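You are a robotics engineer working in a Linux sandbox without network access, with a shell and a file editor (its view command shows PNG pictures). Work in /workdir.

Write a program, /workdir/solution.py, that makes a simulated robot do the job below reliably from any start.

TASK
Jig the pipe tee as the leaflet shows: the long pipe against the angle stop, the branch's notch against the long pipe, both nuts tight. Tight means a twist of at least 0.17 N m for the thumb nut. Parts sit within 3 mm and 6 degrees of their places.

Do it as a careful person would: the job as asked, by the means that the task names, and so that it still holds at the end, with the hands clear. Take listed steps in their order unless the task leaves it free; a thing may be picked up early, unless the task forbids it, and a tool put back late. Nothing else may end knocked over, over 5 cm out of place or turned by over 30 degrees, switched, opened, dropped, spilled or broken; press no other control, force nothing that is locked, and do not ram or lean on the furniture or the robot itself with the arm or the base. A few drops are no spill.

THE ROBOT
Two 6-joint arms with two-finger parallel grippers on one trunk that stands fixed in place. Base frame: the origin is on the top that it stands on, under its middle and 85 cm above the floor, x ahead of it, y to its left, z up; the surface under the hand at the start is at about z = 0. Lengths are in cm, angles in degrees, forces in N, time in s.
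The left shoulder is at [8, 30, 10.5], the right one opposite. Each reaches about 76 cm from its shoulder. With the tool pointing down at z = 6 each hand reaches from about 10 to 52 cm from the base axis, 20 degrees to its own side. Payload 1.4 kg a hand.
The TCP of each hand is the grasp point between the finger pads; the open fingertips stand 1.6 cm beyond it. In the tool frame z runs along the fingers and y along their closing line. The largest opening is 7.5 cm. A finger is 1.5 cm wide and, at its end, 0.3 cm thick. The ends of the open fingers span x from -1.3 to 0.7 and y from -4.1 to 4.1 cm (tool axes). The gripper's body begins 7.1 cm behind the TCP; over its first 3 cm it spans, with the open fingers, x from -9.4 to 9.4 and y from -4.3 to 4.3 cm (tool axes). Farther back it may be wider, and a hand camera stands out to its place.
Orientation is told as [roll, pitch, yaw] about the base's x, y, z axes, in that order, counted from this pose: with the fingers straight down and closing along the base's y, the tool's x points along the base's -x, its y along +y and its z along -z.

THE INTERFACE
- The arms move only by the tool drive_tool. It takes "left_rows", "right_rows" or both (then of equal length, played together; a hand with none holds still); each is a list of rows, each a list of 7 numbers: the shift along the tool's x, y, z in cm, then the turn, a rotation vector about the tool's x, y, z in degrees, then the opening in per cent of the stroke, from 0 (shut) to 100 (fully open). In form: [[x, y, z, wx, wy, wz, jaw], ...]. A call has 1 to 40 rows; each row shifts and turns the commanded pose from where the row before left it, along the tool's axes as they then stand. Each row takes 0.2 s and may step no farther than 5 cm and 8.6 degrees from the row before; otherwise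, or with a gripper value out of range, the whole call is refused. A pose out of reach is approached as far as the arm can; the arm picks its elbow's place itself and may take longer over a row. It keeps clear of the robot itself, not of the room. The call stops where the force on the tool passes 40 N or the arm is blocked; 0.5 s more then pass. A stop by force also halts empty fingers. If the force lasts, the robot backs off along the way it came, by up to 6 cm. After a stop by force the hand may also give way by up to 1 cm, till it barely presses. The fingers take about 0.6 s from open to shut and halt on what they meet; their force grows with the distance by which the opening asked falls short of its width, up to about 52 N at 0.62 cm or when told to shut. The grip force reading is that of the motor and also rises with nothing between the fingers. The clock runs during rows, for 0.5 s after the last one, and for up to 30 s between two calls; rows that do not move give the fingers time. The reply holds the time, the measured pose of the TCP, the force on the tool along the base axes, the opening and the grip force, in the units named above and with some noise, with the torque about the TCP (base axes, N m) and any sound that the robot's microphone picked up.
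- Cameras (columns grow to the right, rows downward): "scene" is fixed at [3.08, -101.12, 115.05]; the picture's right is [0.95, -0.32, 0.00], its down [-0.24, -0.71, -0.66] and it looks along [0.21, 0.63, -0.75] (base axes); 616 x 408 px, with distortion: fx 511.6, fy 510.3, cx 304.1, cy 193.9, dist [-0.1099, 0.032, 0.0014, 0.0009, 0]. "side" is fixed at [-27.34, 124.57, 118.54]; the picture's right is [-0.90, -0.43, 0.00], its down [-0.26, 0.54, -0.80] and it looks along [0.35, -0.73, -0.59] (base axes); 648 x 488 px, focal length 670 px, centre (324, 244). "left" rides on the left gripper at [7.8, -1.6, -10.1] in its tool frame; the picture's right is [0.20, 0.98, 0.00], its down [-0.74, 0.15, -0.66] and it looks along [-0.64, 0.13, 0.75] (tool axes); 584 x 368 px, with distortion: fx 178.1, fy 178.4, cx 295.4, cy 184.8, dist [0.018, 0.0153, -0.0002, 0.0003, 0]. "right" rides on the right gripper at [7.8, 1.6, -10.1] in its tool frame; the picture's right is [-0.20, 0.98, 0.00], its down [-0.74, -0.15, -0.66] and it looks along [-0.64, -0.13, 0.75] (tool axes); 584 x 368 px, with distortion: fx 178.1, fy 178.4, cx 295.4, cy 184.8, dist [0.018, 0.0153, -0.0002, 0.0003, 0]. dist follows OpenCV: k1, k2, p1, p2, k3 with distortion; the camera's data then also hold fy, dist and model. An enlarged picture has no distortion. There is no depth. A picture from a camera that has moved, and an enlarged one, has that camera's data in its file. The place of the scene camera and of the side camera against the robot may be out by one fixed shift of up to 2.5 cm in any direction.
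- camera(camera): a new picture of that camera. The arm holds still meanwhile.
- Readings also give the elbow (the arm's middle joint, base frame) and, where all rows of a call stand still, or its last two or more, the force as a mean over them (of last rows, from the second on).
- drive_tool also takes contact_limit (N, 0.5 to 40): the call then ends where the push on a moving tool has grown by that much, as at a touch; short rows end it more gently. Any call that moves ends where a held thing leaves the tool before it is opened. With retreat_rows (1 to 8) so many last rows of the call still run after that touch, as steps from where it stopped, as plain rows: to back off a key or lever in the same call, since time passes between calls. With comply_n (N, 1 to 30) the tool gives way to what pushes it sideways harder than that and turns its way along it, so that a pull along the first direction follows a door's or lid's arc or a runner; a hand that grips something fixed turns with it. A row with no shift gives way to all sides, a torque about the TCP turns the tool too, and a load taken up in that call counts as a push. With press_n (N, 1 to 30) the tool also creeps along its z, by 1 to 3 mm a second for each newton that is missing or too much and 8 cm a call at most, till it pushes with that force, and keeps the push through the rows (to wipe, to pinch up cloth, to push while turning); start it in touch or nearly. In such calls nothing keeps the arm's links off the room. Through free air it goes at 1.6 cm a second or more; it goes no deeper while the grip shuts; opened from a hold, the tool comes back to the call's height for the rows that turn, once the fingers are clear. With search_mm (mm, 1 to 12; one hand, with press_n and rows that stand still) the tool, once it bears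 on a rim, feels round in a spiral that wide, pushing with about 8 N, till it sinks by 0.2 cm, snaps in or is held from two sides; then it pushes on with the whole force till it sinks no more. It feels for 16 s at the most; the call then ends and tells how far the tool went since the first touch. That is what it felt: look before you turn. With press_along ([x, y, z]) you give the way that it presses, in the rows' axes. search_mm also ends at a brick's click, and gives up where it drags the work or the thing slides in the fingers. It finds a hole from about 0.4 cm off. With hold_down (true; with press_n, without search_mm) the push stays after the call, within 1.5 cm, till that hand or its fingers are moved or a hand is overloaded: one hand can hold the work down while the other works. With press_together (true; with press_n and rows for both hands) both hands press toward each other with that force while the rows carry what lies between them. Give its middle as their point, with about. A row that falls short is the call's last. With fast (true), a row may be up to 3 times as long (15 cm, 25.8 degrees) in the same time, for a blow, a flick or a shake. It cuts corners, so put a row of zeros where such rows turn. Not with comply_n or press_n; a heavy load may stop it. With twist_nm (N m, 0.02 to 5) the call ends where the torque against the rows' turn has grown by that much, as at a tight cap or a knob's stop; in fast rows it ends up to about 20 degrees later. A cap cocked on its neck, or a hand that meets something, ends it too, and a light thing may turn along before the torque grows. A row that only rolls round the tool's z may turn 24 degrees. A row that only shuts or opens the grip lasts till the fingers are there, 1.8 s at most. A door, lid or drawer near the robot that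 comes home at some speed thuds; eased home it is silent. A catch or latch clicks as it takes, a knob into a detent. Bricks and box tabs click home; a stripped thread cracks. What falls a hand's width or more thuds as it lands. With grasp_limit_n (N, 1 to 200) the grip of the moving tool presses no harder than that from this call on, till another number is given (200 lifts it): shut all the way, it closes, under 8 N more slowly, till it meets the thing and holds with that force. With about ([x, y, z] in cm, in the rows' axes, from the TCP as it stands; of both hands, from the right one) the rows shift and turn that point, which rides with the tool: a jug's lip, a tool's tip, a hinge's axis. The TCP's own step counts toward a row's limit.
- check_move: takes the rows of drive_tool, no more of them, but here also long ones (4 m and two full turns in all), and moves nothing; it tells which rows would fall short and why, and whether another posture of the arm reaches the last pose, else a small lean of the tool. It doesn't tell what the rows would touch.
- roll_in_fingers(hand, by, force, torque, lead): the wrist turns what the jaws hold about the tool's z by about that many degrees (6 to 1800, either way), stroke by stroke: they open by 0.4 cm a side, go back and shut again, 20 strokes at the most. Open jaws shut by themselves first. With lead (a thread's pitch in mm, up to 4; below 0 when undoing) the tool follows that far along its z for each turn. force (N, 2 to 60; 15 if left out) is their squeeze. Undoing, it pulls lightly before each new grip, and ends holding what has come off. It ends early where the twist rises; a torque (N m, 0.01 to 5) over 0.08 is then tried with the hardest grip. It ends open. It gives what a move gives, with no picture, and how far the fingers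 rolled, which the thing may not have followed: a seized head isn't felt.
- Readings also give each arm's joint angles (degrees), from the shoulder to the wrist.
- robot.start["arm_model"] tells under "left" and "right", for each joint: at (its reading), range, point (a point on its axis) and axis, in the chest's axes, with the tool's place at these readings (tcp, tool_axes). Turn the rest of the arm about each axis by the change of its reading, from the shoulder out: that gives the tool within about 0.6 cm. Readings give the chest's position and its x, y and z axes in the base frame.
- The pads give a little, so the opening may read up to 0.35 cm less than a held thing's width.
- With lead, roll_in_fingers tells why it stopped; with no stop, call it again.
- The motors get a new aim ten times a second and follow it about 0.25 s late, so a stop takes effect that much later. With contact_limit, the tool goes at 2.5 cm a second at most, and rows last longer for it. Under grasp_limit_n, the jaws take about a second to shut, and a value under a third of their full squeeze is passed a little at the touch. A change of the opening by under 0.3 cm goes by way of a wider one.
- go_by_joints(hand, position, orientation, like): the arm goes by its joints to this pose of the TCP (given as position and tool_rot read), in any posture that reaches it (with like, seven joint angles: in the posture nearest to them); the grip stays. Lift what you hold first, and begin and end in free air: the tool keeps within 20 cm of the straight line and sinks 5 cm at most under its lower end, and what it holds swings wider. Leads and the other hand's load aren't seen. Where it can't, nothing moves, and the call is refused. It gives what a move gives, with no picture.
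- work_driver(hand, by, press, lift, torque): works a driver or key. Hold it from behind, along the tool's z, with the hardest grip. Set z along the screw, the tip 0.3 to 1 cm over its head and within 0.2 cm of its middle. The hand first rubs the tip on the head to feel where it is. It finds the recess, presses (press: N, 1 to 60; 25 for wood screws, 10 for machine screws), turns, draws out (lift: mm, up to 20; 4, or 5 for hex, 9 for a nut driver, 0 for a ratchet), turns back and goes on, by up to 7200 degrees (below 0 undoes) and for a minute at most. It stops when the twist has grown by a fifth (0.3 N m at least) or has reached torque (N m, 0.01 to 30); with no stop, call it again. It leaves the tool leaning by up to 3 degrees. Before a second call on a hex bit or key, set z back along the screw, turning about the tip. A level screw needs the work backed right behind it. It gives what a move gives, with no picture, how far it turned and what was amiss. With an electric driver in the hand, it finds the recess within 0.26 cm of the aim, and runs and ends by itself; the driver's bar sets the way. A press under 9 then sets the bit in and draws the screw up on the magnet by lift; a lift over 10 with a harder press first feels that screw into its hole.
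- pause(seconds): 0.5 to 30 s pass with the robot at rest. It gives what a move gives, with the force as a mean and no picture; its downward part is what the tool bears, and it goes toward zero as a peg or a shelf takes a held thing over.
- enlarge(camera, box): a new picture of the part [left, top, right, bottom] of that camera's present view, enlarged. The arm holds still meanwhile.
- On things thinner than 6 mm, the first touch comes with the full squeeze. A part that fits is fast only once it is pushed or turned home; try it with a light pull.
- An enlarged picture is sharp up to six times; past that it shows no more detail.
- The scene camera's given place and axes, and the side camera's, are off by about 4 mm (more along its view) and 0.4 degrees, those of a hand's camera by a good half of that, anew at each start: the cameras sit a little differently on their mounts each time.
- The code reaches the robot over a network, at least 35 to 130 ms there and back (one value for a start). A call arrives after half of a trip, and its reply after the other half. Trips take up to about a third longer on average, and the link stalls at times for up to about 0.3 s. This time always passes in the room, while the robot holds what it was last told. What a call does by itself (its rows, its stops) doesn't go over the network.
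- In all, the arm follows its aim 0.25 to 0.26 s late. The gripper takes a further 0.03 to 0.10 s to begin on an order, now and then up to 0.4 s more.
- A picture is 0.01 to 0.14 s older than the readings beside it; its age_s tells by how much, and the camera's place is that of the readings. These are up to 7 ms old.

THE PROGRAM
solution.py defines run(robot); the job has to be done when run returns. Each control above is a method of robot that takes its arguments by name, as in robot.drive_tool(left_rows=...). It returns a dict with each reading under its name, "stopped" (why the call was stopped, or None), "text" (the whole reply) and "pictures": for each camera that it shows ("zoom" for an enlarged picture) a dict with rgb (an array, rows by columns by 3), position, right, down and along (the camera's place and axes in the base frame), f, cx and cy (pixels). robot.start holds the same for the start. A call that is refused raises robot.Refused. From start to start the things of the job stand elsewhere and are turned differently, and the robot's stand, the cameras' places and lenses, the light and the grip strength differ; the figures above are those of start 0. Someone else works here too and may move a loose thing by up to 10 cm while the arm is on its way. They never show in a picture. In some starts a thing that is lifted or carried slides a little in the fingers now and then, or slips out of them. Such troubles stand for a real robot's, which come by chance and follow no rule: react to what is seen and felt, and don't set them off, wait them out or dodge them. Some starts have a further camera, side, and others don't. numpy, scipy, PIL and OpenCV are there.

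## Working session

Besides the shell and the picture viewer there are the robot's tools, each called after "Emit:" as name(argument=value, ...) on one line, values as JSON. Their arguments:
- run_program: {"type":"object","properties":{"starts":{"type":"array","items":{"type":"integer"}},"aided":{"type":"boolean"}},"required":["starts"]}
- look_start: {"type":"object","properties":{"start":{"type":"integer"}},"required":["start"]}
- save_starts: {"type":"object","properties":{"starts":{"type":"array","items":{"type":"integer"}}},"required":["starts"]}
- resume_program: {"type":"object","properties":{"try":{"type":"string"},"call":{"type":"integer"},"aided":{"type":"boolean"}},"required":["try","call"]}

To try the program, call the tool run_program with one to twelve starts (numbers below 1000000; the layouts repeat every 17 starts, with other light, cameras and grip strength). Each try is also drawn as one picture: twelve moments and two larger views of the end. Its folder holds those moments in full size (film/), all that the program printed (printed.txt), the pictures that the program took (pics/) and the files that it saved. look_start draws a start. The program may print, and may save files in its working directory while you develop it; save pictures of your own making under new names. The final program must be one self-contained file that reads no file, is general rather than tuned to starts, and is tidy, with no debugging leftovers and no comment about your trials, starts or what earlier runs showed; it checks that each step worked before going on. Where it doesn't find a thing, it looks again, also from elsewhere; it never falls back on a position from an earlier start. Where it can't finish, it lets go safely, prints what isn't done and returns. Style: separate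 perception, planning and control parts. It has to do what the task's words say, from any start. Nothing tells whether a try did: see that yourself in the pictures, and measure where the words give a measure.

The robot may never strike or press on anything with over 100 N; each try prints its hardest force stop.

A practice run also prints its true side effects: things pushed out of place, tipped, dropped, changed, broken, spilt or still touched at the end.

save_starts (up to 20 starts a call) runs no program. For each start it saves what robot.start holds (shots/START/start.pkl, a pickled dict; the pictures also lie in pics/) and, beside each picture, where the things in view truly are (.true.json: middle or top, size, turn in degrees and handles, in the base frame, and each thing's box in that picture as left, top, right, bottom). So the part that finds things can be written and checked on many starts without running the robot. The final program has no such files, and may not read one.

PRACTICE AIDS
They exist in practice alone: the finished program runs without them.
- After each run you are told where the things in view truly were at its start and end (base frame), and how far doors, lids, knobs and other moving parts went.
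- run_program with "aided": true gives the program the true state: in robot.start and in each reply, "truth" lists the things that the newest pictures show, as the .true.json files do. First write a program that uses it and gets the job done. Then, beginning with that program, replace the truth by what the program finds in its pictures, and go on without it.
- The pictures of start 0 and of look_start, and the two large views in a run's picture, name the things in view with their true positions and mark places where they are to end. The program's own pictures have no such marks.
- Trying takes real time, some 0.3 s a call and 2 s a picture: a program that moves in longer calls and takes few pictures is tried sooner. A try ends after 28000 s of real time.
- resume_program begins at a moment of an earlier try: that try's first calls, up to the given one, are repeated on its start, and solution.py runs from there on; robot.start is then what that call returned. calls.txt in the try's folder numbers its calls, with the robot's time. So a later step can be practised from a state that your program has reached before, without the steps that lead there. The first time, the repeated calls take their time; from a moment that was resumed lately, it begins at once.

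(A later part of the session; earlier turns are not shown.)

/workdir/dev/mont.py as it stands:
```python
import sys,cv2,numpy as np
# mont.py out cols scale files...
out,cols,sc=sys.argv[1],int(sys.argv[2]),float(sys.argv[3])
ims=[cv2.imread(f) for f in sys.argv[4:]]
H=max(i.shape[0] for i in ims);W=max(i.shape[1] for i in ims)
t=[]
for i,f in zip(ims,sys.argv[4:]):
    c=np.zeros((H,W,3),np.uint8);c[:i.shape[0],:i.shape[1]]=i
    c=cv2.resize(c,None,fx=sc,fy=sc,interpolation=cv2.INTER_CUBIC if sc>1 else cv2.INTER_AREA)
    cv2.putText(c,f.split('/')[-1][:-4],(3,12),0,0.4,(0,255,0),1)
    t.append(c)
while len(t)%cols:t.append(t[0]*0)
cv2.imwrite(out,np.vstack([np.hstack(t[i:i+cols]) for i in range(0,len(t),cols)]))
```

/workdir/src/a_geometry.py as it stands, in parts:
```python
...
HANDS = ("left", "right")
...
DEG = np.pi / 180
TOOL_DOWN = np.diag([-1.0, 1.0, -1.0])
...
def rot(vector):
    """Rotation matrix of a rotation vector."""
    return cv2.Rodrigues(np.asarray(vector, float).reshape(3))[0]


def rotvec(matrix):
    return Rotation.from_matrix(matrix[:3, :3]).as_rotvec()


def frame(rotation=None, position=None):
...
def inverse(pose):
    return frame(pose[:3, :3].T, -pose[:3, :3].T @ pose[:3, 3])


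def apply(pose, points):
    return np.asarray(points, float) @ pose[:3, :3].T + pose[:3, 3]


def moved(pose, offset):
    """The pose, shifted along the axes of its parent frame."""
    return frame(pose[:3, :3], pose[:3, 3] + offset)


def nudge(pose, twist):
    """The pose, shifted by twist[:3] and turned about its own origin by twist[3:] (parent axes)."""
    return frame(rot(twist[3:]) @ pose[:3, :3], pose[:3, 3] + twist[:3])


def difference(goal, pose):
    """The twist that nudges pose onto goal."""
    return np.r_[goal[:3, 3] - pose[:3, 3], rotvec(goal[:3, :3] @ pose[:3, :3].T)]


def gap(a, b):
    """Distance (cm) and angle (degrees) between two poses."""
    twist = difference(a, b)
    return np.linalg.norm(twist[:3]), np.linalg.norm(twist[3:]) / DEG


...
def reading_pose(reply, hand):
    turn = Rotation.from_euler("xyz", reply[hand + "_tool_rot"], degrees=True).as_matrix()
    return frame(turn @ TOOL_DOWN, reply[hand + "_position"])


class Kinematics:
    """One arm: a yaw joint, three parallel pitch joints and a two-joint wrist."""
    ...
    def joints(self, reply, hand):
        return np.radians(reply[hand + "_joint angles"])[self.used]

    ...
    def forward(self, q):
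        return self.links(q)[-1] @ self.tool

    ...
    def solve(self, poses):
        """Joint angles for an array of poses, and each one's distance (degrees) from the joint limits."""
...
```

```bash
cd /workdir; d=$(ls -d runs/* | tail -1); ls $d/pics/*.png | sed 's/.*\///' | tr '\n' ' '; grep skip $d/printed.txt;  python3 dev/mont.py dev/a.png 3 1.1 $(ls $d/pics/*zoom.png | head -9); python3 dev/mont.py dev/b.png 2 1.3 $(ls $d/pics/*zoom.png | tail -n +10)
```

```text
000_left.png 000_right.png 000_scene.png 000_side.png 002_left.png 003_zoom.png 005_left.png 006_zoom.png 009_left.png 010_zoom.png 013_left.png 014_zoom.png 016_left.png 017_zoom.png 018_zoom.png 021_left.png 022_zoom.png 024_left.png 026_left.png 029_left.png 031_left.png 034_left.png 036_left.png 039_left.png 041_left.png 043_left.png 046_left.png 048_left.png 050_left.png 053_left.png 055_left.png 057_left.png 060_left.png 062_left.png 066_right.png 067_zoom.png 070_right.png 071_zoom.png 073_right.png 074_zoom.png 076_right.png 077_zoom.png 080_right.png 082_right.png 084_right.png 087_right.png 089_right.png 092_right.png 094_right.png 096_right.png 099_right.png 101_right.png 103_scene.png 104_side.png 
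```

View /workdir/dev/a.png

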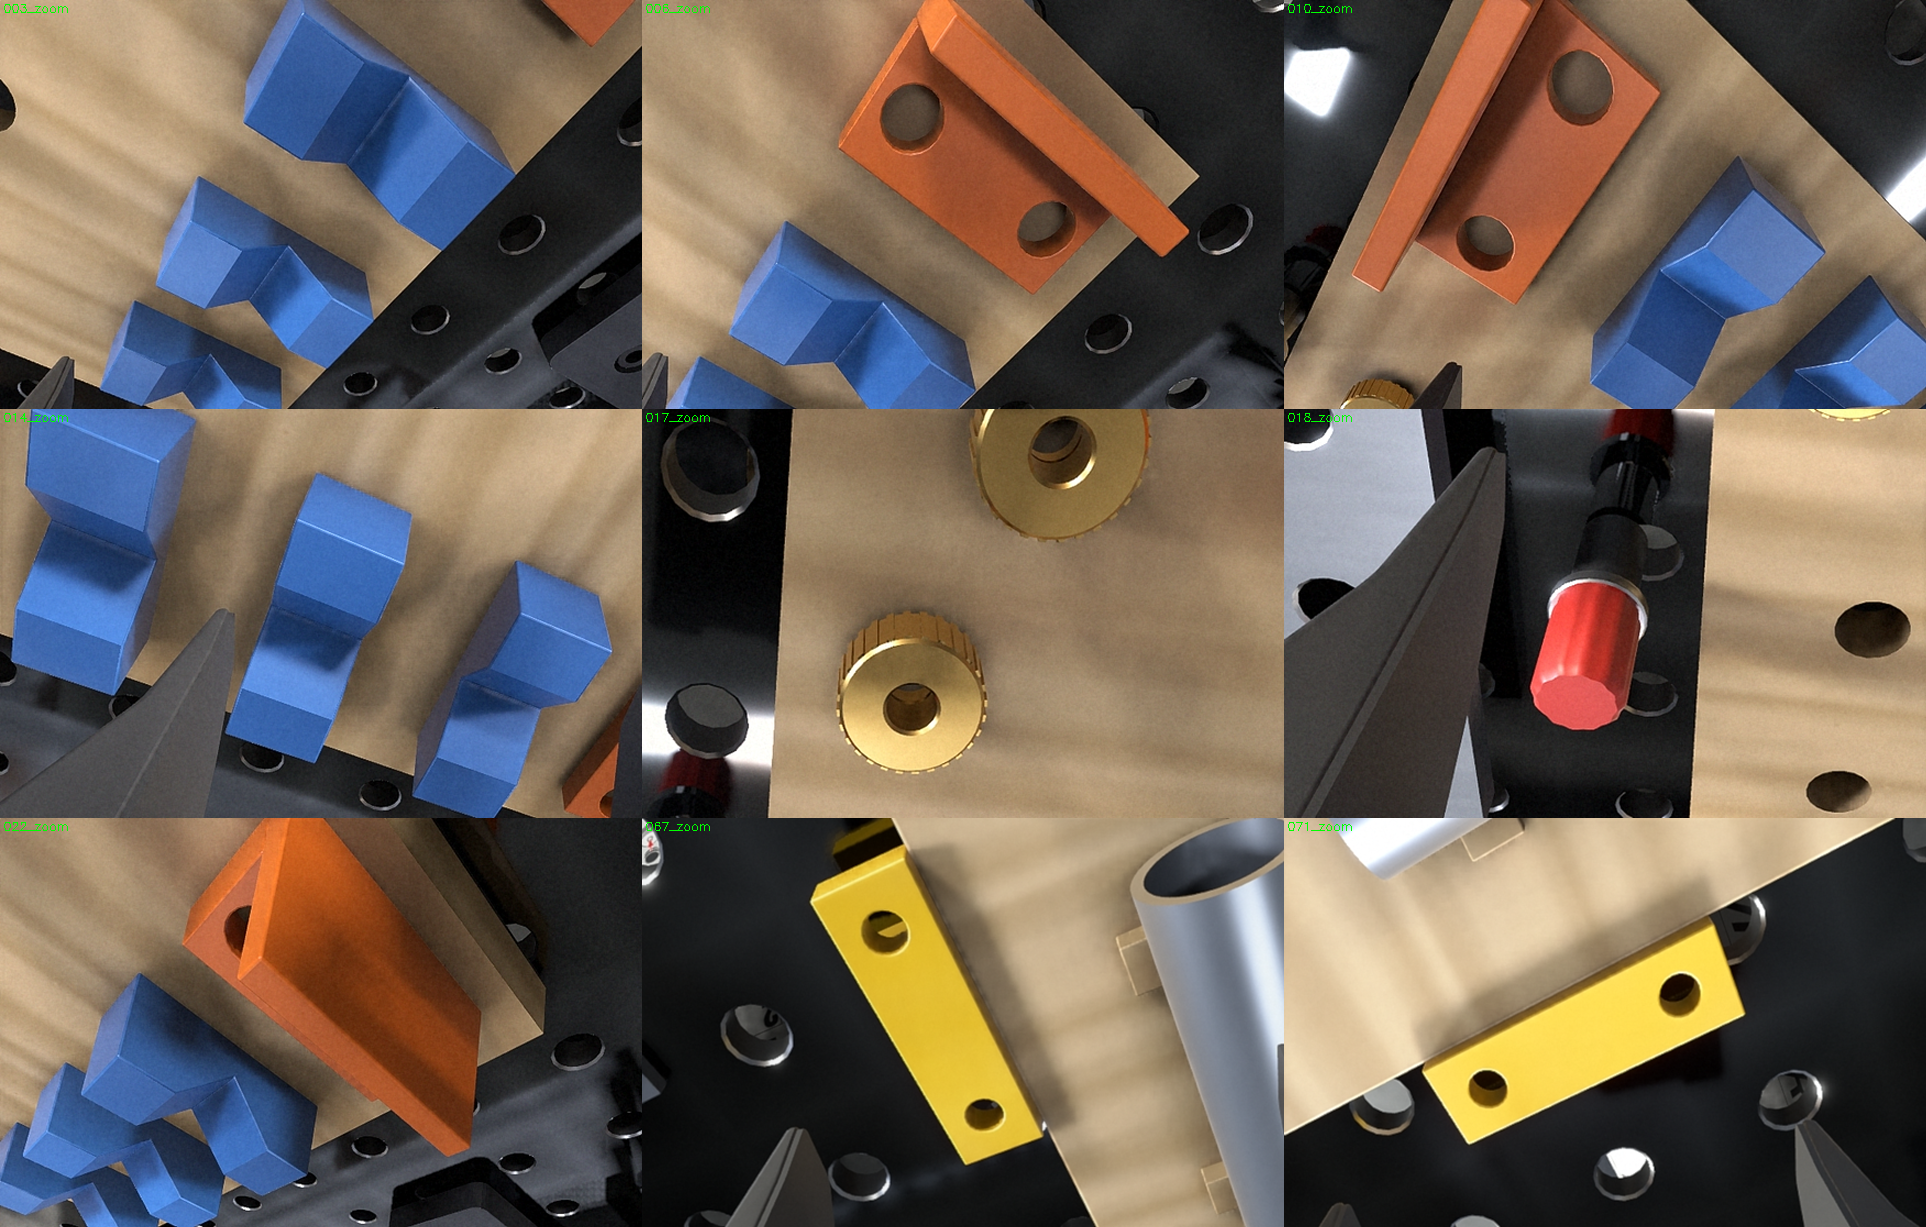

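View /workdir/dev/b.png

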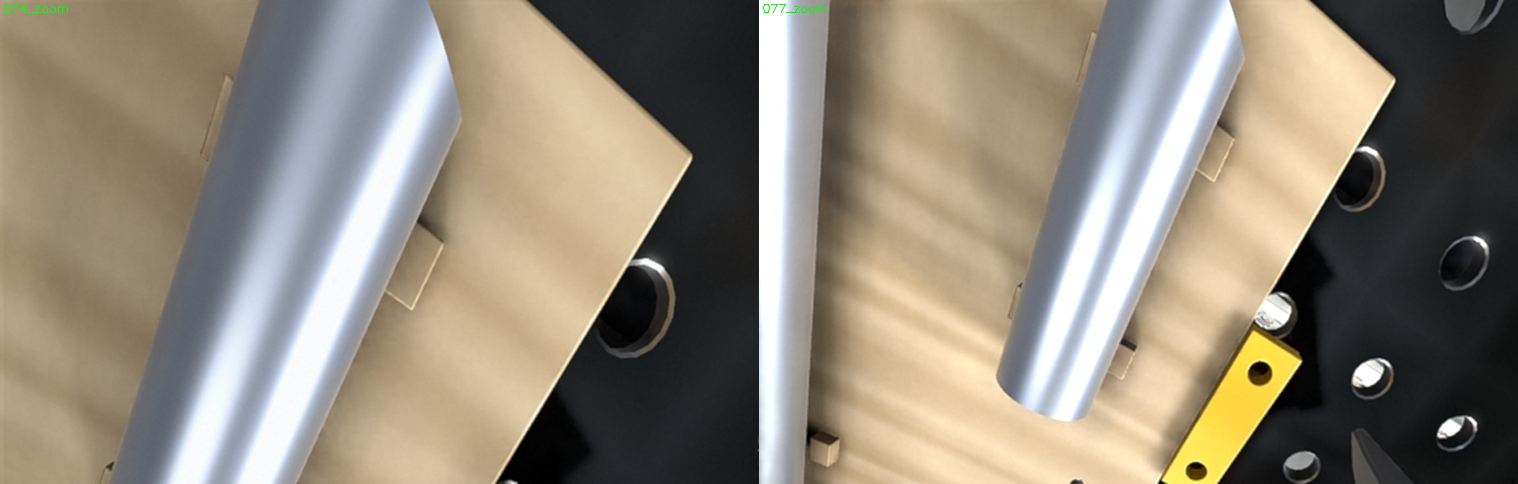

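```bash
cd /workdir; d=runs/005_start14/pics; python3 dev/mont.py dev/a.png 3 1.1 $d/{024,026,031,036,039,046,053,055,057}_left.png
```

```text
(no output)
```

View /workdir/dev/a.png

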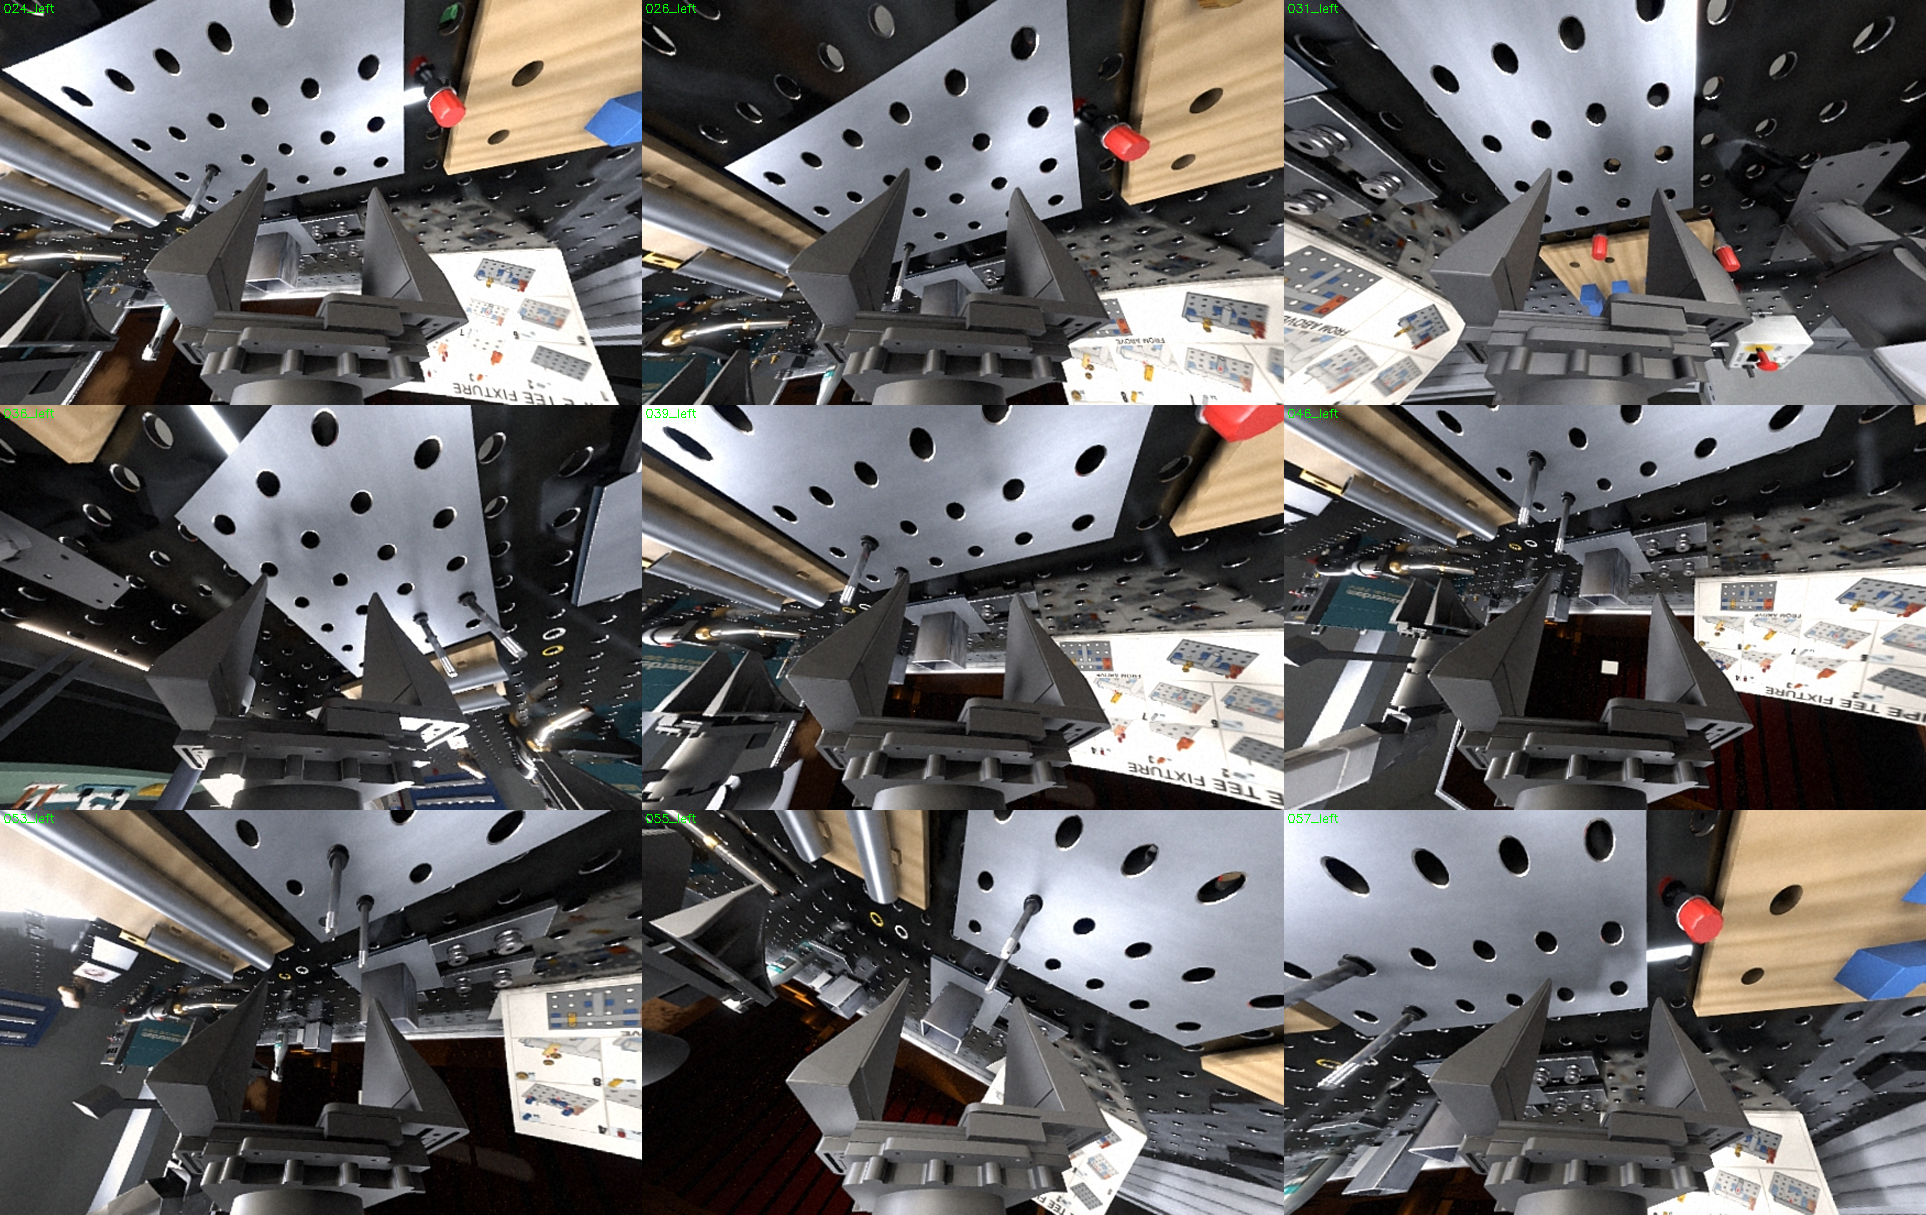

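```bash
cd /workdir; cat > dev/calib0.py <<'E'
import sys;sys.path[:0]=['/workdir/src','/workdir/dev']
from a_geometry import *
import pickle
np.set_printoptions(precision=2,suppress=True,linewidth=170)
def campose(c): return frame(Rotation.from_matrix(np.c_[c['right'],c['down'],c['along']]).as_matrix(),c['position'])
def KD(c): return np.array([[c['f'],0,c['cx']],[0,c.get('fy',c['f']),c['cy']],[0,0,1.]]),np.array(c.get('dist',np.zeros(5)),float)
def proj(c,T,P):
    K,D=KD(c);Q=apply(inverse(T),P);return cv2.projectPoints(Q.reshape(-1,3),np.zeros(3),np.zeros(3),K,D)[0][:,0],Q[:,2]
def back(c,T,uv,z):
    K,D=KD(c);n=cv2.undistortPoints(np.array(uv,float).reshape(-1,1,2),K,D)[:,0];d=np.c_[n,np.ones(len(n))]@T[:3,:3].T
    return T[:3,3]+d*((z-T[2,3])/d[:,2])[:,None]
def blobs(c):
    g=cv2.cvtColor(c['rgb'],cv2.COLOR_RGB2GRAY); cl=cv2.morphologyEx(cv2.GaussianBlur(g,(0,0),.8),cv2.MORPH_CLOSE,np.ones((41,41),np.uint8))
    m=((g<0.45*cl)&(cl>90)).astype(np.uint8);out=[]
    for k in cv2.findContours(m,cv2.RETR_LIST,cv2.CHAIN_APPROX_NONE)[0]:
        a=cv2.contourArea(k)
        if a<15 or a>1500 or len(k)<8: continue
        e=cv2.fitEllipse(k)
        if abs(a/(np.pi*e[1][0]*e[1][1]/4)-1)<.12: out.append(e[0])
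    return np.array(out)
def pnp(c,y0,H):
    T0=campose(c);b=blobs(c)
    G=np.array([[25+5*i,y0-12.5+5*j,H] for i in range(4) for j in range(6) if not(j==1 and i>=2)])
    best=None;rng=np.random.default_rng(0)
    for t in range(40):
        T=nudge(T0,np.r_[rng.normal(0,.5,3),rng.normal(0,.04,3)]*(t>0))
        for th in (2.2,1.5,.8,.4,.3):
            W=back(c,T,b,H);d=np.linalg.norm(W[:,None]-G,axis=2);j=d.argmin(1);ok=d.min(1)<th
            if ok.sum()<5: break
            s=least_squares(lambda x:np.r_[(proj(c,nudge(T,x),G[j[ok]])[0]-b[ok]).ravel(),difference(nudge(T,x),T0)*[.3,.3,.3,3,3,3]],np.zeros(6),loss='soft_l1');T=nudge(T,s.x)
        else:
            sc=ok.sum()-.5*gap(T,T0)[0]
            if best is None or sc>best[0]: best=(sc,T,ok.sum(),np.sqrt(np.mean(s.fun[:-6]**2)))
        if t>5 and best and best[2]>=8: break
    return best
if __name__=='__main__':
    log=pickle.load(open('runs/005_start14/log.pkl','rb'));st=log[0][2]
    K=Kinematics(st['arm_model']['left'],np.array(st['chest position']));last=st;out=[]
    for i,l in enumerate(log):
        r=l[2]
        if 'left_position' in r: last=r
        if l[0]=='camera' and 'left' in r['pictures'] and last['left_position'][1]<25:
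            c=r['pictures']['left'];b=pnp(c,6,2.5)
            if not b: continue
            P=reading_pose(last,'left');M=inverse(P)@campose(c);Pt=b[1]@inverse(M);d=difference(Pt,P)
            print(i,b[2],round(b[3],2),np.degrees(K.joints(last,'left')).round(0),'dTCP',d[:3],np.degrees(d[3:]),'tool',np.degrees(P[:3,:3].T@d[3:]))
            out.append((K.joints(last,'left'),P,M,b[1],c))
    print(M);pickle.dump((K,out),open('dev/cal0.pkl','wb'))
E
python3 dev/calib0.py
```

```text
21 20 0.45 [31.  9. 93. 68. 90.  0.] dTCP [-0.21  0.1  -0.6 ] [-0.05 -1.7   0.47] tool [-0.88 -1.5  -0.32]
23 19 0.36 [37. 16. 92. 72. 90.  0.] dTCP [-0.11  0.11 -0.73] [-0.29 -1.71  0.4 ] tool [-0.8  -1.54 -0.4 ]
25 17 0.39 [30. 12. 98. 71. 90. 53.] dTCP [-0.46 -0.16 -0.68] [ 0.05 -1.28  0.18] tool [ 0.45 -1.2  -0.18]
27 13 1.28 [ 28.   6. 104.  70.  90.  91.] dTCP [-0.42 -0.38 -0.55] [-0.39 -0.79  0.2 ] tool [ 0.89 -0.01 -0.2 ]
29 19 0.17 [ 43.  12.  98.  71.  90. -53.] dTCP [ 0.17 -0.11 -0.73] [-0.37 -1.68  0.51] tool [-1.71 -0.18 -0.51]
31 16 0.27 [ 45.   5. 105.  70.  90. -92.] dTCP [ 0.12 -0.41 -0.63] [-0.28 -1.76  0.35] tool [-1.41  1.09 -0.35]
33 16 1.07 [34. 10. 94. 56. 90. -0.] dTCP [-0.27 -0.05 -0.6 ] [-0.11 -1.45  0.05] tool [-0.7  -1.26  0.2 ]
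35 13 0.52 [ 43.  13.  93.  57. 113.   9.] dTCP [-0.16  0.09 -0.58] [-0.59 -0.76  0.05] tool [ 0.04 -0.88 -0.4 ]
37 15 0.13 [ 24.  13.  93.  57.  67. -10.] dTCP [-0.12  0.04 -0.77] [ 0.12 -1.48  0.23] tool [-0.94 -1.06  0.49]
39 9 0.47 [36. -0. 97. 48. 90. -0.] dTCP [-0.4   0.09 -0.63] [-0.4  -1.96  0.44] tool [-0.95 -1.81  0.12]
41 16 0.11 [48.  9. 92. 79. 90. -0.] dTCP [-0.1   0.01 -0.82] [-0.47 -1.71  0.44] tool [-0.96 -1.5  -0.44]
43 14 0.11 [59.  8. 88. 64. 90.  0.] dTCP [-0.15 -0.13 -0.91] [-0.4  -1.51  0.45] tool [-1.17 -1.12 -0.05]
47 13 0.24 [42. 16. 82. 52. 88. 45.] dTCP [-0.5  -0.24 -0.8 ] [ 0.15 -1.13  0.17] tool [-0.06 -1.11  0.31]
49 14 0.4 [21. 26. 84. 71. 90.  1.] dTCP [-0.16  0.12 -0.69] [-0.18 -1.77  0.2 ] tool [-0.44 -1.72 -0.18]Traceback (most recent call last):
  File "/workdir/dev/calib0.py", line 43, in <module>
    c=r['pictures']['left'];b=pnp(c,6,2.5)
                              ~~~^^^^^^^^^
  File "/workdir/dev/calib0.py", line 22, in pnp
    T0=campose(c);b=blobs(c)
                    ~~~~~^^^
  File "/workdir/dev/calib0.py", line 19, in blobs
    if abs(a/(np.pi*e[1][0]*e[1][1]/4)-1)<.12: out.append(e[0])
           ~^^~~~~~~~~~~~~~~~~~~~~~~~~
ZeroDivisionError: float division by zero
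```

```bash
cd /workdir; cat > dev/ex1.py <<'E'
import sys; sys.path[:0]=['/workdir/dev','/workdir/src']
from a_geometry import *
import pickle,time
np.set_printoptions(precision=2,suppress=True,linewidth=170)
class Ex:
    def __init__(s,robot):
        s.r=robot; st=s.last=robot.start; s.log=[('start',{},st)]; s.jaw={'left':100,'right':100}
        s.K={h:Kinematics(st['arm_model'][h],np.array(st['chest position'])) for h in HANDS}
    def call(s,name,tag='',**k):
        r=getattr(s.r,name)(**k)
        if 'left_position' in r: s.last=r
        s.log.append((name,k,r,s.last,tag)); return r
    def P(s,h): return reading_pose(s.last,h)
    def q(s,h): return s.K[h].joints(s.last,h)
    def rows(s,h,poses):
        out=[]
        for a,b in zip(poses,poses[1:]):
            d=inverse(a)@b; out.append([float(v) for v in np.r_[d[:3,3],rotvec(d)/DEG,s.jaw[h]]])
        return out
    def play(s,h,rows,**k):
        for i in range(0,len(rows),40): r=s.call('drive_tool',**{h+'_rows':rows[i:i+40]},**k)
        return r
    def joint(s,h,P,fast=True):
        K=s.K[h];q1,m=K.solve(P)
        if m<1: print('skip',h,P[:3,3],m); return False
        q0=s.q(h);f=2.0 if fast else 1
        for n in range(1,200):
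            ps=[K.forward(q0+(q1-q0)*t) for t in np.linspace(0,1,n+1)];g=np.array([gap(a,b) for a,b in zip(ps,ps[1:])]).max(0)
            if g[0]<4.5*min(f,1.3) and g[1]<8.3*f: break
        t=s.last['time_s'];r=s.play(h,s.rows(h,ps),**({'fast':True} if fast else {}));d=difference(s.P(h),P)
        print(h,'joint n',n,'dt',round(r['time_s']-t,1),P[:3,3],'err',d[:3],d[3:]/DEG,r['stopped'] or '');return True
    def line(s,h,P,step=1.5,**k):
        A=s.P(h);d=difference(P,A);n=int(max(1,np.ceil(max(np.linalg.norm(d[:3])/step,np.linalg.norm(d[3:])/DEG/8))))
        t=s.last['time_s'];r=s.play(h,s.rows(h,[nudge(A,d*i/n) for i in range(n+1)]),**k);d=difference(s.P(h),P)
        print(h,'line dt',round(r['time_s']-t,1),P[:3,3],'err',d[:3],d[3:]/DEG,'F',r[h+'_contact_force'],'o',r[h+'_opening'],r['stopped'] or '');return r
    def grip(s,h,cm,**k):
        s.jaw[h]=cm/7.5*100;t=s.last['time_s'];r=s.call('drive_tool',**{h+'_rows':[[0,0,0,0,0,0,s.jaw[h]]]},**k)
        print(h,'grip',cm,'dt',round(r['time_s']-t,1),r[h+'_opening'],r[h+'_gripper_force'],r['stopped'] or '')
    def tp(s,h,p,tilt,roll,side=0):
        K=s.K[h];az=np.arctan2(p[1]-K.base[1],p[0]-K.base[0])
        return frame(rot(Z*az)@rot(Y*-tilt*DEG)@rot(X*side*DEG)@rot(Z*roll*DEG)@TOOL_DOWN,p)
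    def zoom(s,cam,pt,rad,tag=''):
        c=s.log[0][2]['pictures'][cam];T=frame(np.c_[c['right'],c['down'],c['along']],c['position'])
        if cam in HANDS: T=s.P(cam)@inverse(reading_pose(s.log[0][2],cam))@T
        d=apply(inverse(T),pt);k=c.get('dist',[0])[0];n=d[:2]/d[2];u,v=n*(1+k*(n@n))*c['f']+[c['cx'],c['cy']];H,W=c['rgb'].shape[:2]
        r=c['f']*rad/d[2];b=[int(np.clip(u-r*W/H,0,W-20)),int(np.clip(v-r,0,H-20)),int(np.clip(u+r*W/H,20,W)),int(np.clip(v+r,20,H))]
        try: return s.call('enlarge',tag,camera=cam,box=b)
        except s.r.Refused as x: print(x)
    def save(s,f='log.pkl'): pickle.dump(s.log,open(f,'wb'))
E
cat > solution.py <<'E'
import sys; sys.path[:0]=['/workdir/dev']
from ex1 import *
def run(robot):
    e=Ex(robot);h='left';t0=time.time()
    cam=robot.start['pictures']['scene']['position']
    def present(tag,P0):
        # side views of the left tool through the right hand's camera and the scene camera
        e.zoom('scene',e.P(h)[:3,3],8,tag)
    D=lambda yaw,p:frame(rot(Z*yaw*DEG)@TOOL_DOWN,p)
    # observer pose for the right hand: camera looks along +y, level
    O=frame(rot(X*45*DEG)@rot(Z*90*DEG)@TOOL_DOWN,[24,-14,17])
    e.joint('right',e.tp('right',[28,-22,20],25,30)); e.joint('right',O)
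    def show(tag,yaws=(0,-90),rad=6,off=0):
        for yaw in yaws:
            e.joint(h,D(yaw,[24,8,14.5])); e.zoom('right',np.array([24,8,14.5+off]),rad,tag)
    show('open',(0,-90),14,6); e.zoom('right',np.array([24,8,17.]),6,'open'); e.zoom('left',e.P(h)[:3,3]+[0,0,1],6,'own'); 
    e.grip(h,2.5); e.zoom('right',np.array([24,8,17.]),6,'half'); e.zoom('left',e.P(h)[:3,3]+[0,0,1],6,'own')
    e.grip(h,0); e.zoom('right',np.array([24,8,17.]),6,'shut'); e.zoom('left',e.P(h)[:3,3]+[0,0,1],6,'own')
    e.joint(h,D(0,[24,8,14.5])); e.zoom('right',np.array([24,8,17.]),6,'shut')
    for name,p,yaw,w in [('vee',[29,41,4.3],90,4.6),('pin',[34.6,24.2,5.0],0,4.5),('nut',[27.3,28.9,4.0],0,4.5)]:
        p=np.array(p,float);e.grip(h,w)
        e.joint(h,D(yaw,[p[0]-3,p[1]-3,13]));e.joint(h,D(yaw,p+[0,0,5]));e.line(h,D(yaw,p+[0,0,4]));e.call('camera',name+'pre',camera=h)
        e.line(h,D(yaw,p),contact_limit=10);e.call('camera',name+'at',camera=h)
        e.grip(h,0,grasp_limit_n=25);G=e.P(h);e.call('camera',name+'held',camera=h)
        e.line(h,moved(G,[0,0,6]));e.zoom(h,e.P(h)[:3,3]-[0,0,1],5,name+'up')
        e.joint(h,D(yaw,[p[0]-3,p[1]-3,14]))
        show(name,(0,-90) if name=='vee' else (-90,),4,-1.5)
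        e.joint(h,frame(rot(X*-55*DEG)@rot(Z*-90*DEG)@TOOL_DOWN,[24,6,19]));e.zoom('right',np.array([24,5,18]),4,name+'under')
        e.joint(h,D(-20,[24,14,15]));e.joint(h,D(yaw,[p[0]-3,p[1]-3,14]));e.joint(h,moved(G,[0,0,4]));e.line(h,moved(G,[0,0,1.5]));e.line(h,moved(G,[0,0,.4]));e.line(h,moved(G,[0,0,-.3]),step=.2,contact_limit=5)
        e.grip(h,w);e.line(h,moved(G,[0,0,6]))
    e.save();print('real',time.time()-t0,e.last['time_s'])
E
```

```text
(no output)
```

Emit:
run_program(starts=[14])

```text
start 14: the program ran to its end; ended at 90 s after 90 calls; force stops 0; side effects: none; picture: runs/006_start14/film.png
truly, at the start (base frame, cm): vee block middle [41.0, 41.0, 3.0], turned -90.0 degrees; vee block middle [35.0, 41.0, 3.0], turned -90.0 degrees; vee block middle [29.0, 41.0, 3.0], turned -90.0 degrees; angle stop middle [22.6, 41.0, 4.4], turned -90.0 degrees; locking pin middle [34.6, 24.2, 2.8], turned -68.0 degrees; locking pin middle [18.4, 30.6, 2.8], turned -57.0 degrees; long pipe middle [29.2, -19.0, 3.3], turned -90.0 degrees; notched branch pipe middle [35.1, -28.5, 3.3], turned -90.0 degrees; bridge clamp middle [30.9, -35.2, 1.0], turned 180.0 degrees; thumb nut middle [27.3, 28.9, 2.9], turned -41.0 degrees; thumb nut middle [23.0, 30.5, 2.9], turned -90.0 degrees; tooling board middle [32.5, 36.5, 1.1], turned -90.0 degrees; pipe board middle [29.2, -24.1, 1.2], turned -90.0 degrees; gas nozzle middle [51.3, -47.8, 2.7], turned -30.0 degrees; steel test strip middle [28.0, -49.0, 0.3], turned -87.0 degrees; fixture plate middle [32.5, 6.0, 5.3], turned -90.0 degrees
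truly, at the end (base frame, cm): vee block middle [41.0, 41.0, 3.0], turned -90.0 degrees; vee block middle [35.0, 41.0, 3.0], turned -90.0 degrees; vee block middle [29.0, 40.9, 3.0], turned -90.0 degrees; angle stop middle [22.6, 41.0, 4.4], turned -90.0 degrees; locking pin middle [34.5, 24.1, 2.8], turned -68.0 degrees; locking pin middle [18.4, 30.6, 2.8], turned -57.0 degrees; long pipe middle [29.2, -19.0, 3.3], turned -90.0 degrees; notched branch pipe middle [35.1, -28.5, 3.3], turned -90.0 degrees; bridge clamp middle [30.9, -35.2, 1.0], turned 180.0 degrees; thumb nut middle [27.3, 28.9, 2.9], turned -41.0 degrees; thumb nut middle [23.0, 30.5, 2.9], turned -90.0 degrees; tooling board middle [32.5, 36.5, 1.1], turned -90.0 degrees; pipe board middle [29.2, -24.1, 1.2], turned -90.0 degrees; fixture plate middle [32.5, 6.0, 5.3], turned -90.0 degrees; knurled fixture pin middle [55.0, 10.0, 0.9], turned -90.0 degrees; flat fixture stop middle [55.0, 7.8, 0.6], turned -90.0 degrees
truly, parts that move: emergency stop knob slides from 0 (shut) to 7 (open) mm: 0 at the start, 0 to 0 on the way, 0 at the end
oint n 6 dt 2.0 [24. 14. 15.] err [ 0.03 -0.19  0.2 ] [-0.86 -0.32 -0.6 ] 
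left joint n 2 dt 1.0 [31.6 21.2 14. ] err [-0.22 -0.1  -0.23] [ 0.3 -0.1  0.5] 
left joint n 2 dt 1.0 [34.77 24.13  8.97] err [0.07 0.01 0.17] [ 0.2 -0.1  0.3] 
left line dt 1.1 [34.77 24.13  6.47] err [ 0.03 -0.07 -0.01] [ 0.   0.2 -0.2] F [0.9, -0.1, -0.2] o 1.81 
left line dt 0.8 [34.77 24.13  5.37] err [0.05 0.07 0.07] [-0.1  0.  -0.3] F [0.2, -0.5, -0.1] o 1.81 
left line dt 1.6 [34.77 24.13  4.67] err [-0.02  0.03  0.28] [-0.  -0.1 -0.3] F [-0.7, 0.3, 1.8] o 1.81 stopped in row 4 (left hand): the force on the tool changed by as much as was asked; the commanded pose now lies on the row's line, as far along as the tool got
left grip 4.5 dt 1.0 4.51 0.1 
left line dt 1.7 [34.77 24.13 10.97] err [ 0.07  0.01 -0.22] [ 0.  -0.   0.3] F [-0.6, -0.3, 0.3] o 4.51 
left grip 4.5 dt 0.9 4.51 0.0 
left joint n 2 dt 1.0 [24.3 25.9 13. ] err [ 0.2   0.01 -0.01] [ 0.2  0.1 -0. ] 
left joint n 1 dt 0.8 [27.3 28.9  9. ] err [-0.19 -0.15  0.25] [-0.1 -0.   0.3] 
left line dt 0.8 [27.3 28.9  8. ] err [-0.04 -0.05  0.02] [0.  0.  0.1] F [-0.4, -0.5, 0.1] o 4.51 
left line dt 2.3 [27.3 28.9  4. ] err [-0.06 -0.02 -0.06] [0.  0.1 0. ] F [0.5, -0.7, 0.6] o 4.51 
left grip 0 dt 2.1 2.38 21.7 
left line dt 1.8 [27.25 28.93  9.87] err [ 0.14  0.17 -0.13] [-0.   0.   0.2] F [-0.3, 0.3, -1.4] o 2.38 
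left joint n 2 dt 1.1 [24.3 25.9 14. ] err [-0.06  0.15 -0.02] [-0.2 -0.4 -0.5] 
left joint n 6 dt 1.8 [24.   8.  14.5] err [-0.28 -0.16  0.11] [0.1 0.1 0.6] 
left joint n 4 dt 1.6 [24.  6. 19.] err [ 0.12  0.09 -0.22] [ 1.    0.65 -0.1 ] 
left joint n 6 dt 2.1 [24. 14. 15.] err [ 0.17 -0.37  0.05] [-0.75 -0.58 -0.7 ] 
left joint n 3 dt 1.2 [24.3 25.9 14. ] err [-0.16  0.09  0.1 ] [ 0.  -0.2  0.5] 
left joint n 2 dt 1.0 [27.25 28.93  7.87] err [0.01 0.05 0.04] [ 0.2 -0.1  0.1] 
left line dt 1.0 [27.25 28.93  5.37] err [ 0.09 -0.01  0.  ] [-0.3  0.3 -0.3] F [0.2, -0.4, -1.1] o 2.35 
left line dt 0.9 [27.25 28.93  4.27] err [-0.13 -0.07 -0.06] [-0.2 -0.1 -0.1] F [1.5, -0.1, -0.8] o 2.35 
left line dt 1.5 [27.25 28.93  3.57] err [ 0.06 -0.04  0.27] [ 0.   0.1 -0.1] F [0.1, -0.4, 1.0] o 2.35 stopped in row 4 (left hand): the force on the tool changed by as much as was asked; the commanded pose now lies on the row's line, as far along as the tool got
left grip 4.5 dt 1.0 4.46 0.1 
left line dt 1.8 [27.25 28.93  9.87] err [-0.03 -0.07  0.02] [-0.  -0.1 -0. ] F [1.9, 1.1, 0.6] o 4.46 
real 165.45795607566833 89.8
```

```bash
cd /workdir; d=$(ls -d runs/* | tail -1); ls $d/pics/*.png | sed 's/.*\///' | tr '\n' ' '; head -32 $d/printed.txt | cut -c1-200;  python3 dev/mont.py dev/a.png 3 1.1 $(ls $d/pics/*zoom.png | head -9); python3 dev/mont.py dev/b.png 3 1.1 $(ls $d/pics/*zoom.png | tail -n +10)
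```

```text
000_left.png 000_right.png 000_scene.png 000_side.png 004_zoom.png 007_zoom.png 008_zoom.png 009_zoom.png 011_zoom.png 012_zoom.png 014_zoom.png 015_zoom.png 017_zoom.png 023_left.png 026_left.png 028_left.png 030_zoom.png 034_zoom.png 036_zoom.png 038_zoom.png 054_left.png 056_left.png 059_left.png 061_zoom.png 064_zoom.png 067_zoom.png 082_left.png 085_left.png 087_left.png 089_zoom.png 093_zoom.png 095_zoom.png right joint n 4 dt 1.4 [ 28. -22.  20.] err [-0.14 -0.11  0.04] [ 0.38  0.44 -0.23] 
right joint n 4 dt 1.4 [ 24. -14.  17.] err [ 0.1  -0.04 -0.18] [-0.8  0.  -0.2] 
left joint n 6 dt 1.8 [24.   8.  14.5] err [-0.06 -0.24 -0.09] [-0.1  0.1 -0.2] 
left joint n 6 dt 1.9 [24.   8.  14.5] err [-0.02  0.14  0.09] [-0.1 -0.2  0.5] 
left grip 2.5 dt 1.6 2.51 0.1 
left grip 0 dt 1.2 0.0 43.0 
left joint n 6 dt 2.1 [24.   8.  14.5] err [-0.05  0.13  0.04] [ 0.2  0.1 -0.6] 
left grip 4.6 dt 1.3 4.59 0.1 
left joint n 7 dt 2.1 [26. 38. 13.] err [-0.11  0.18 -0.06] [ 0.1  0.1 -0.1] 
left joint n 1 dt 0.8 [29.  41.   9.3] err [-0.03  0.09  0.12] [0.1 0.1 0.3] 
left line dt 0.8 [29.  41.   8.3] err [ 0.07 -0.08  0.  ] [-0.2  0.  -0.1] F [0.5, 0.3, 0.1] o 4.59 
left line dt 2.4 [29.  41.   4.3] err [ 0.03 -0.13  0.01] [-0.2  0.  -0.2] F [0.6, 0.3, 1.2] o 4.59 
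left grip 0 dt 1.9 2.78 22.0 
left line dt 1.5 [29.08 40.86 10.23] err [-0.07 -0.01 -0.24] [0.  0.1 0.2] F [-0.5, 0.0, -3.1] o 2.78 
left joint n 1 dt 0.9 [26. 38. 14.] err [ 0.08 -0.09  0.09] [-0.1  0.  -0.3] 
left joint n 7 dt 2.0 [24.   8.  14.5] err [0.34 0.08 0.04] [-0.2 -0.5  0.6] 
left joint n 6 dt 2.1 [24.   8.  14.5] err [-0.21 -0.13 -0.12] [0.1 0.2 0.1] 
left joint n 4 dt 1.6 [24.  6. 19.] err [-0.08  0.35 -0.22] [1.49 0.66 0.51] 
left joint n 6 dt 1.9 [24. 14. 15.] err [ 0.21 -0.46  0.06] [-1.61 -0.89 -1.01] 
left joint n 7 dt 2.0 [26. 38. 14.] err [-0.1   0.21  0.17] [ 0.6  0.5 -0.1] 
left joint n 2 dt 1.0 [29.08 40.86  8.23] err [-0.08 -0.18  0.  ] [0.2 0.  0.6] 
left line dt 1.0 [29.08 40.86  5.73] err [ 0.01 -0.01  0.02] [-0.2  0.  -0.1] F [-0.5, -1.0, -0.6] o 2.78 
left line dt 0.8 [29.08 40.86  4.63] err [0.   0.04 0.09] [-0.2  0.  -0.1] F [0.5, 0.4, -1.2] o 2.78 
left line dt 1.7 [29.08 40.86  3.93] err [ 0.01 -0.02  0.3 ] [-0.2  0.1 -0.2] F [0.7, 1.0, 2.4] o 2.78 stopped in row 4 (left hand): the force on the tool changed by as much as was asked; the commande
left grip 4.6 dt 1.2 4.59 0.0 
left line dt 1.6 [29.08 40.86 10.23] err [-0.02 -0.01 -0.2 ] [-0.2  0.1 -0. ] F [-0.2, -0.5, 0.2] o 4.59 
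left grip 4.5 dt 0.8 4.59 0.2 
left joint n 6 dt 1.8 [31.6 21.2 13. ] err [ 0.05 -0.3   0.17] [-0.1 -0.4  0.6] 
left joint n 1 dt 0.8 [34.6 24.2 10. ] err [-0.15  0.02  0.2 ] [ 0.2  0.4 -0.5] 
left line dt 0.9 [34.6 24.2  9. ] err [ 0.01  0.2  -0.13] [ 0.1 -0.2 -0.1] F [-1.3, 0.1, -0.3] o 4.59 
left line dt 2.3 [34.6 24.2  5. ] err [ 0.18 -0.06  0.01] [ 0.1 -0.2 -0.3] F [-0.6, 0.7, 1.0] o 4.59 
left grip 0 dt 2.6 1.81 22.6 
```

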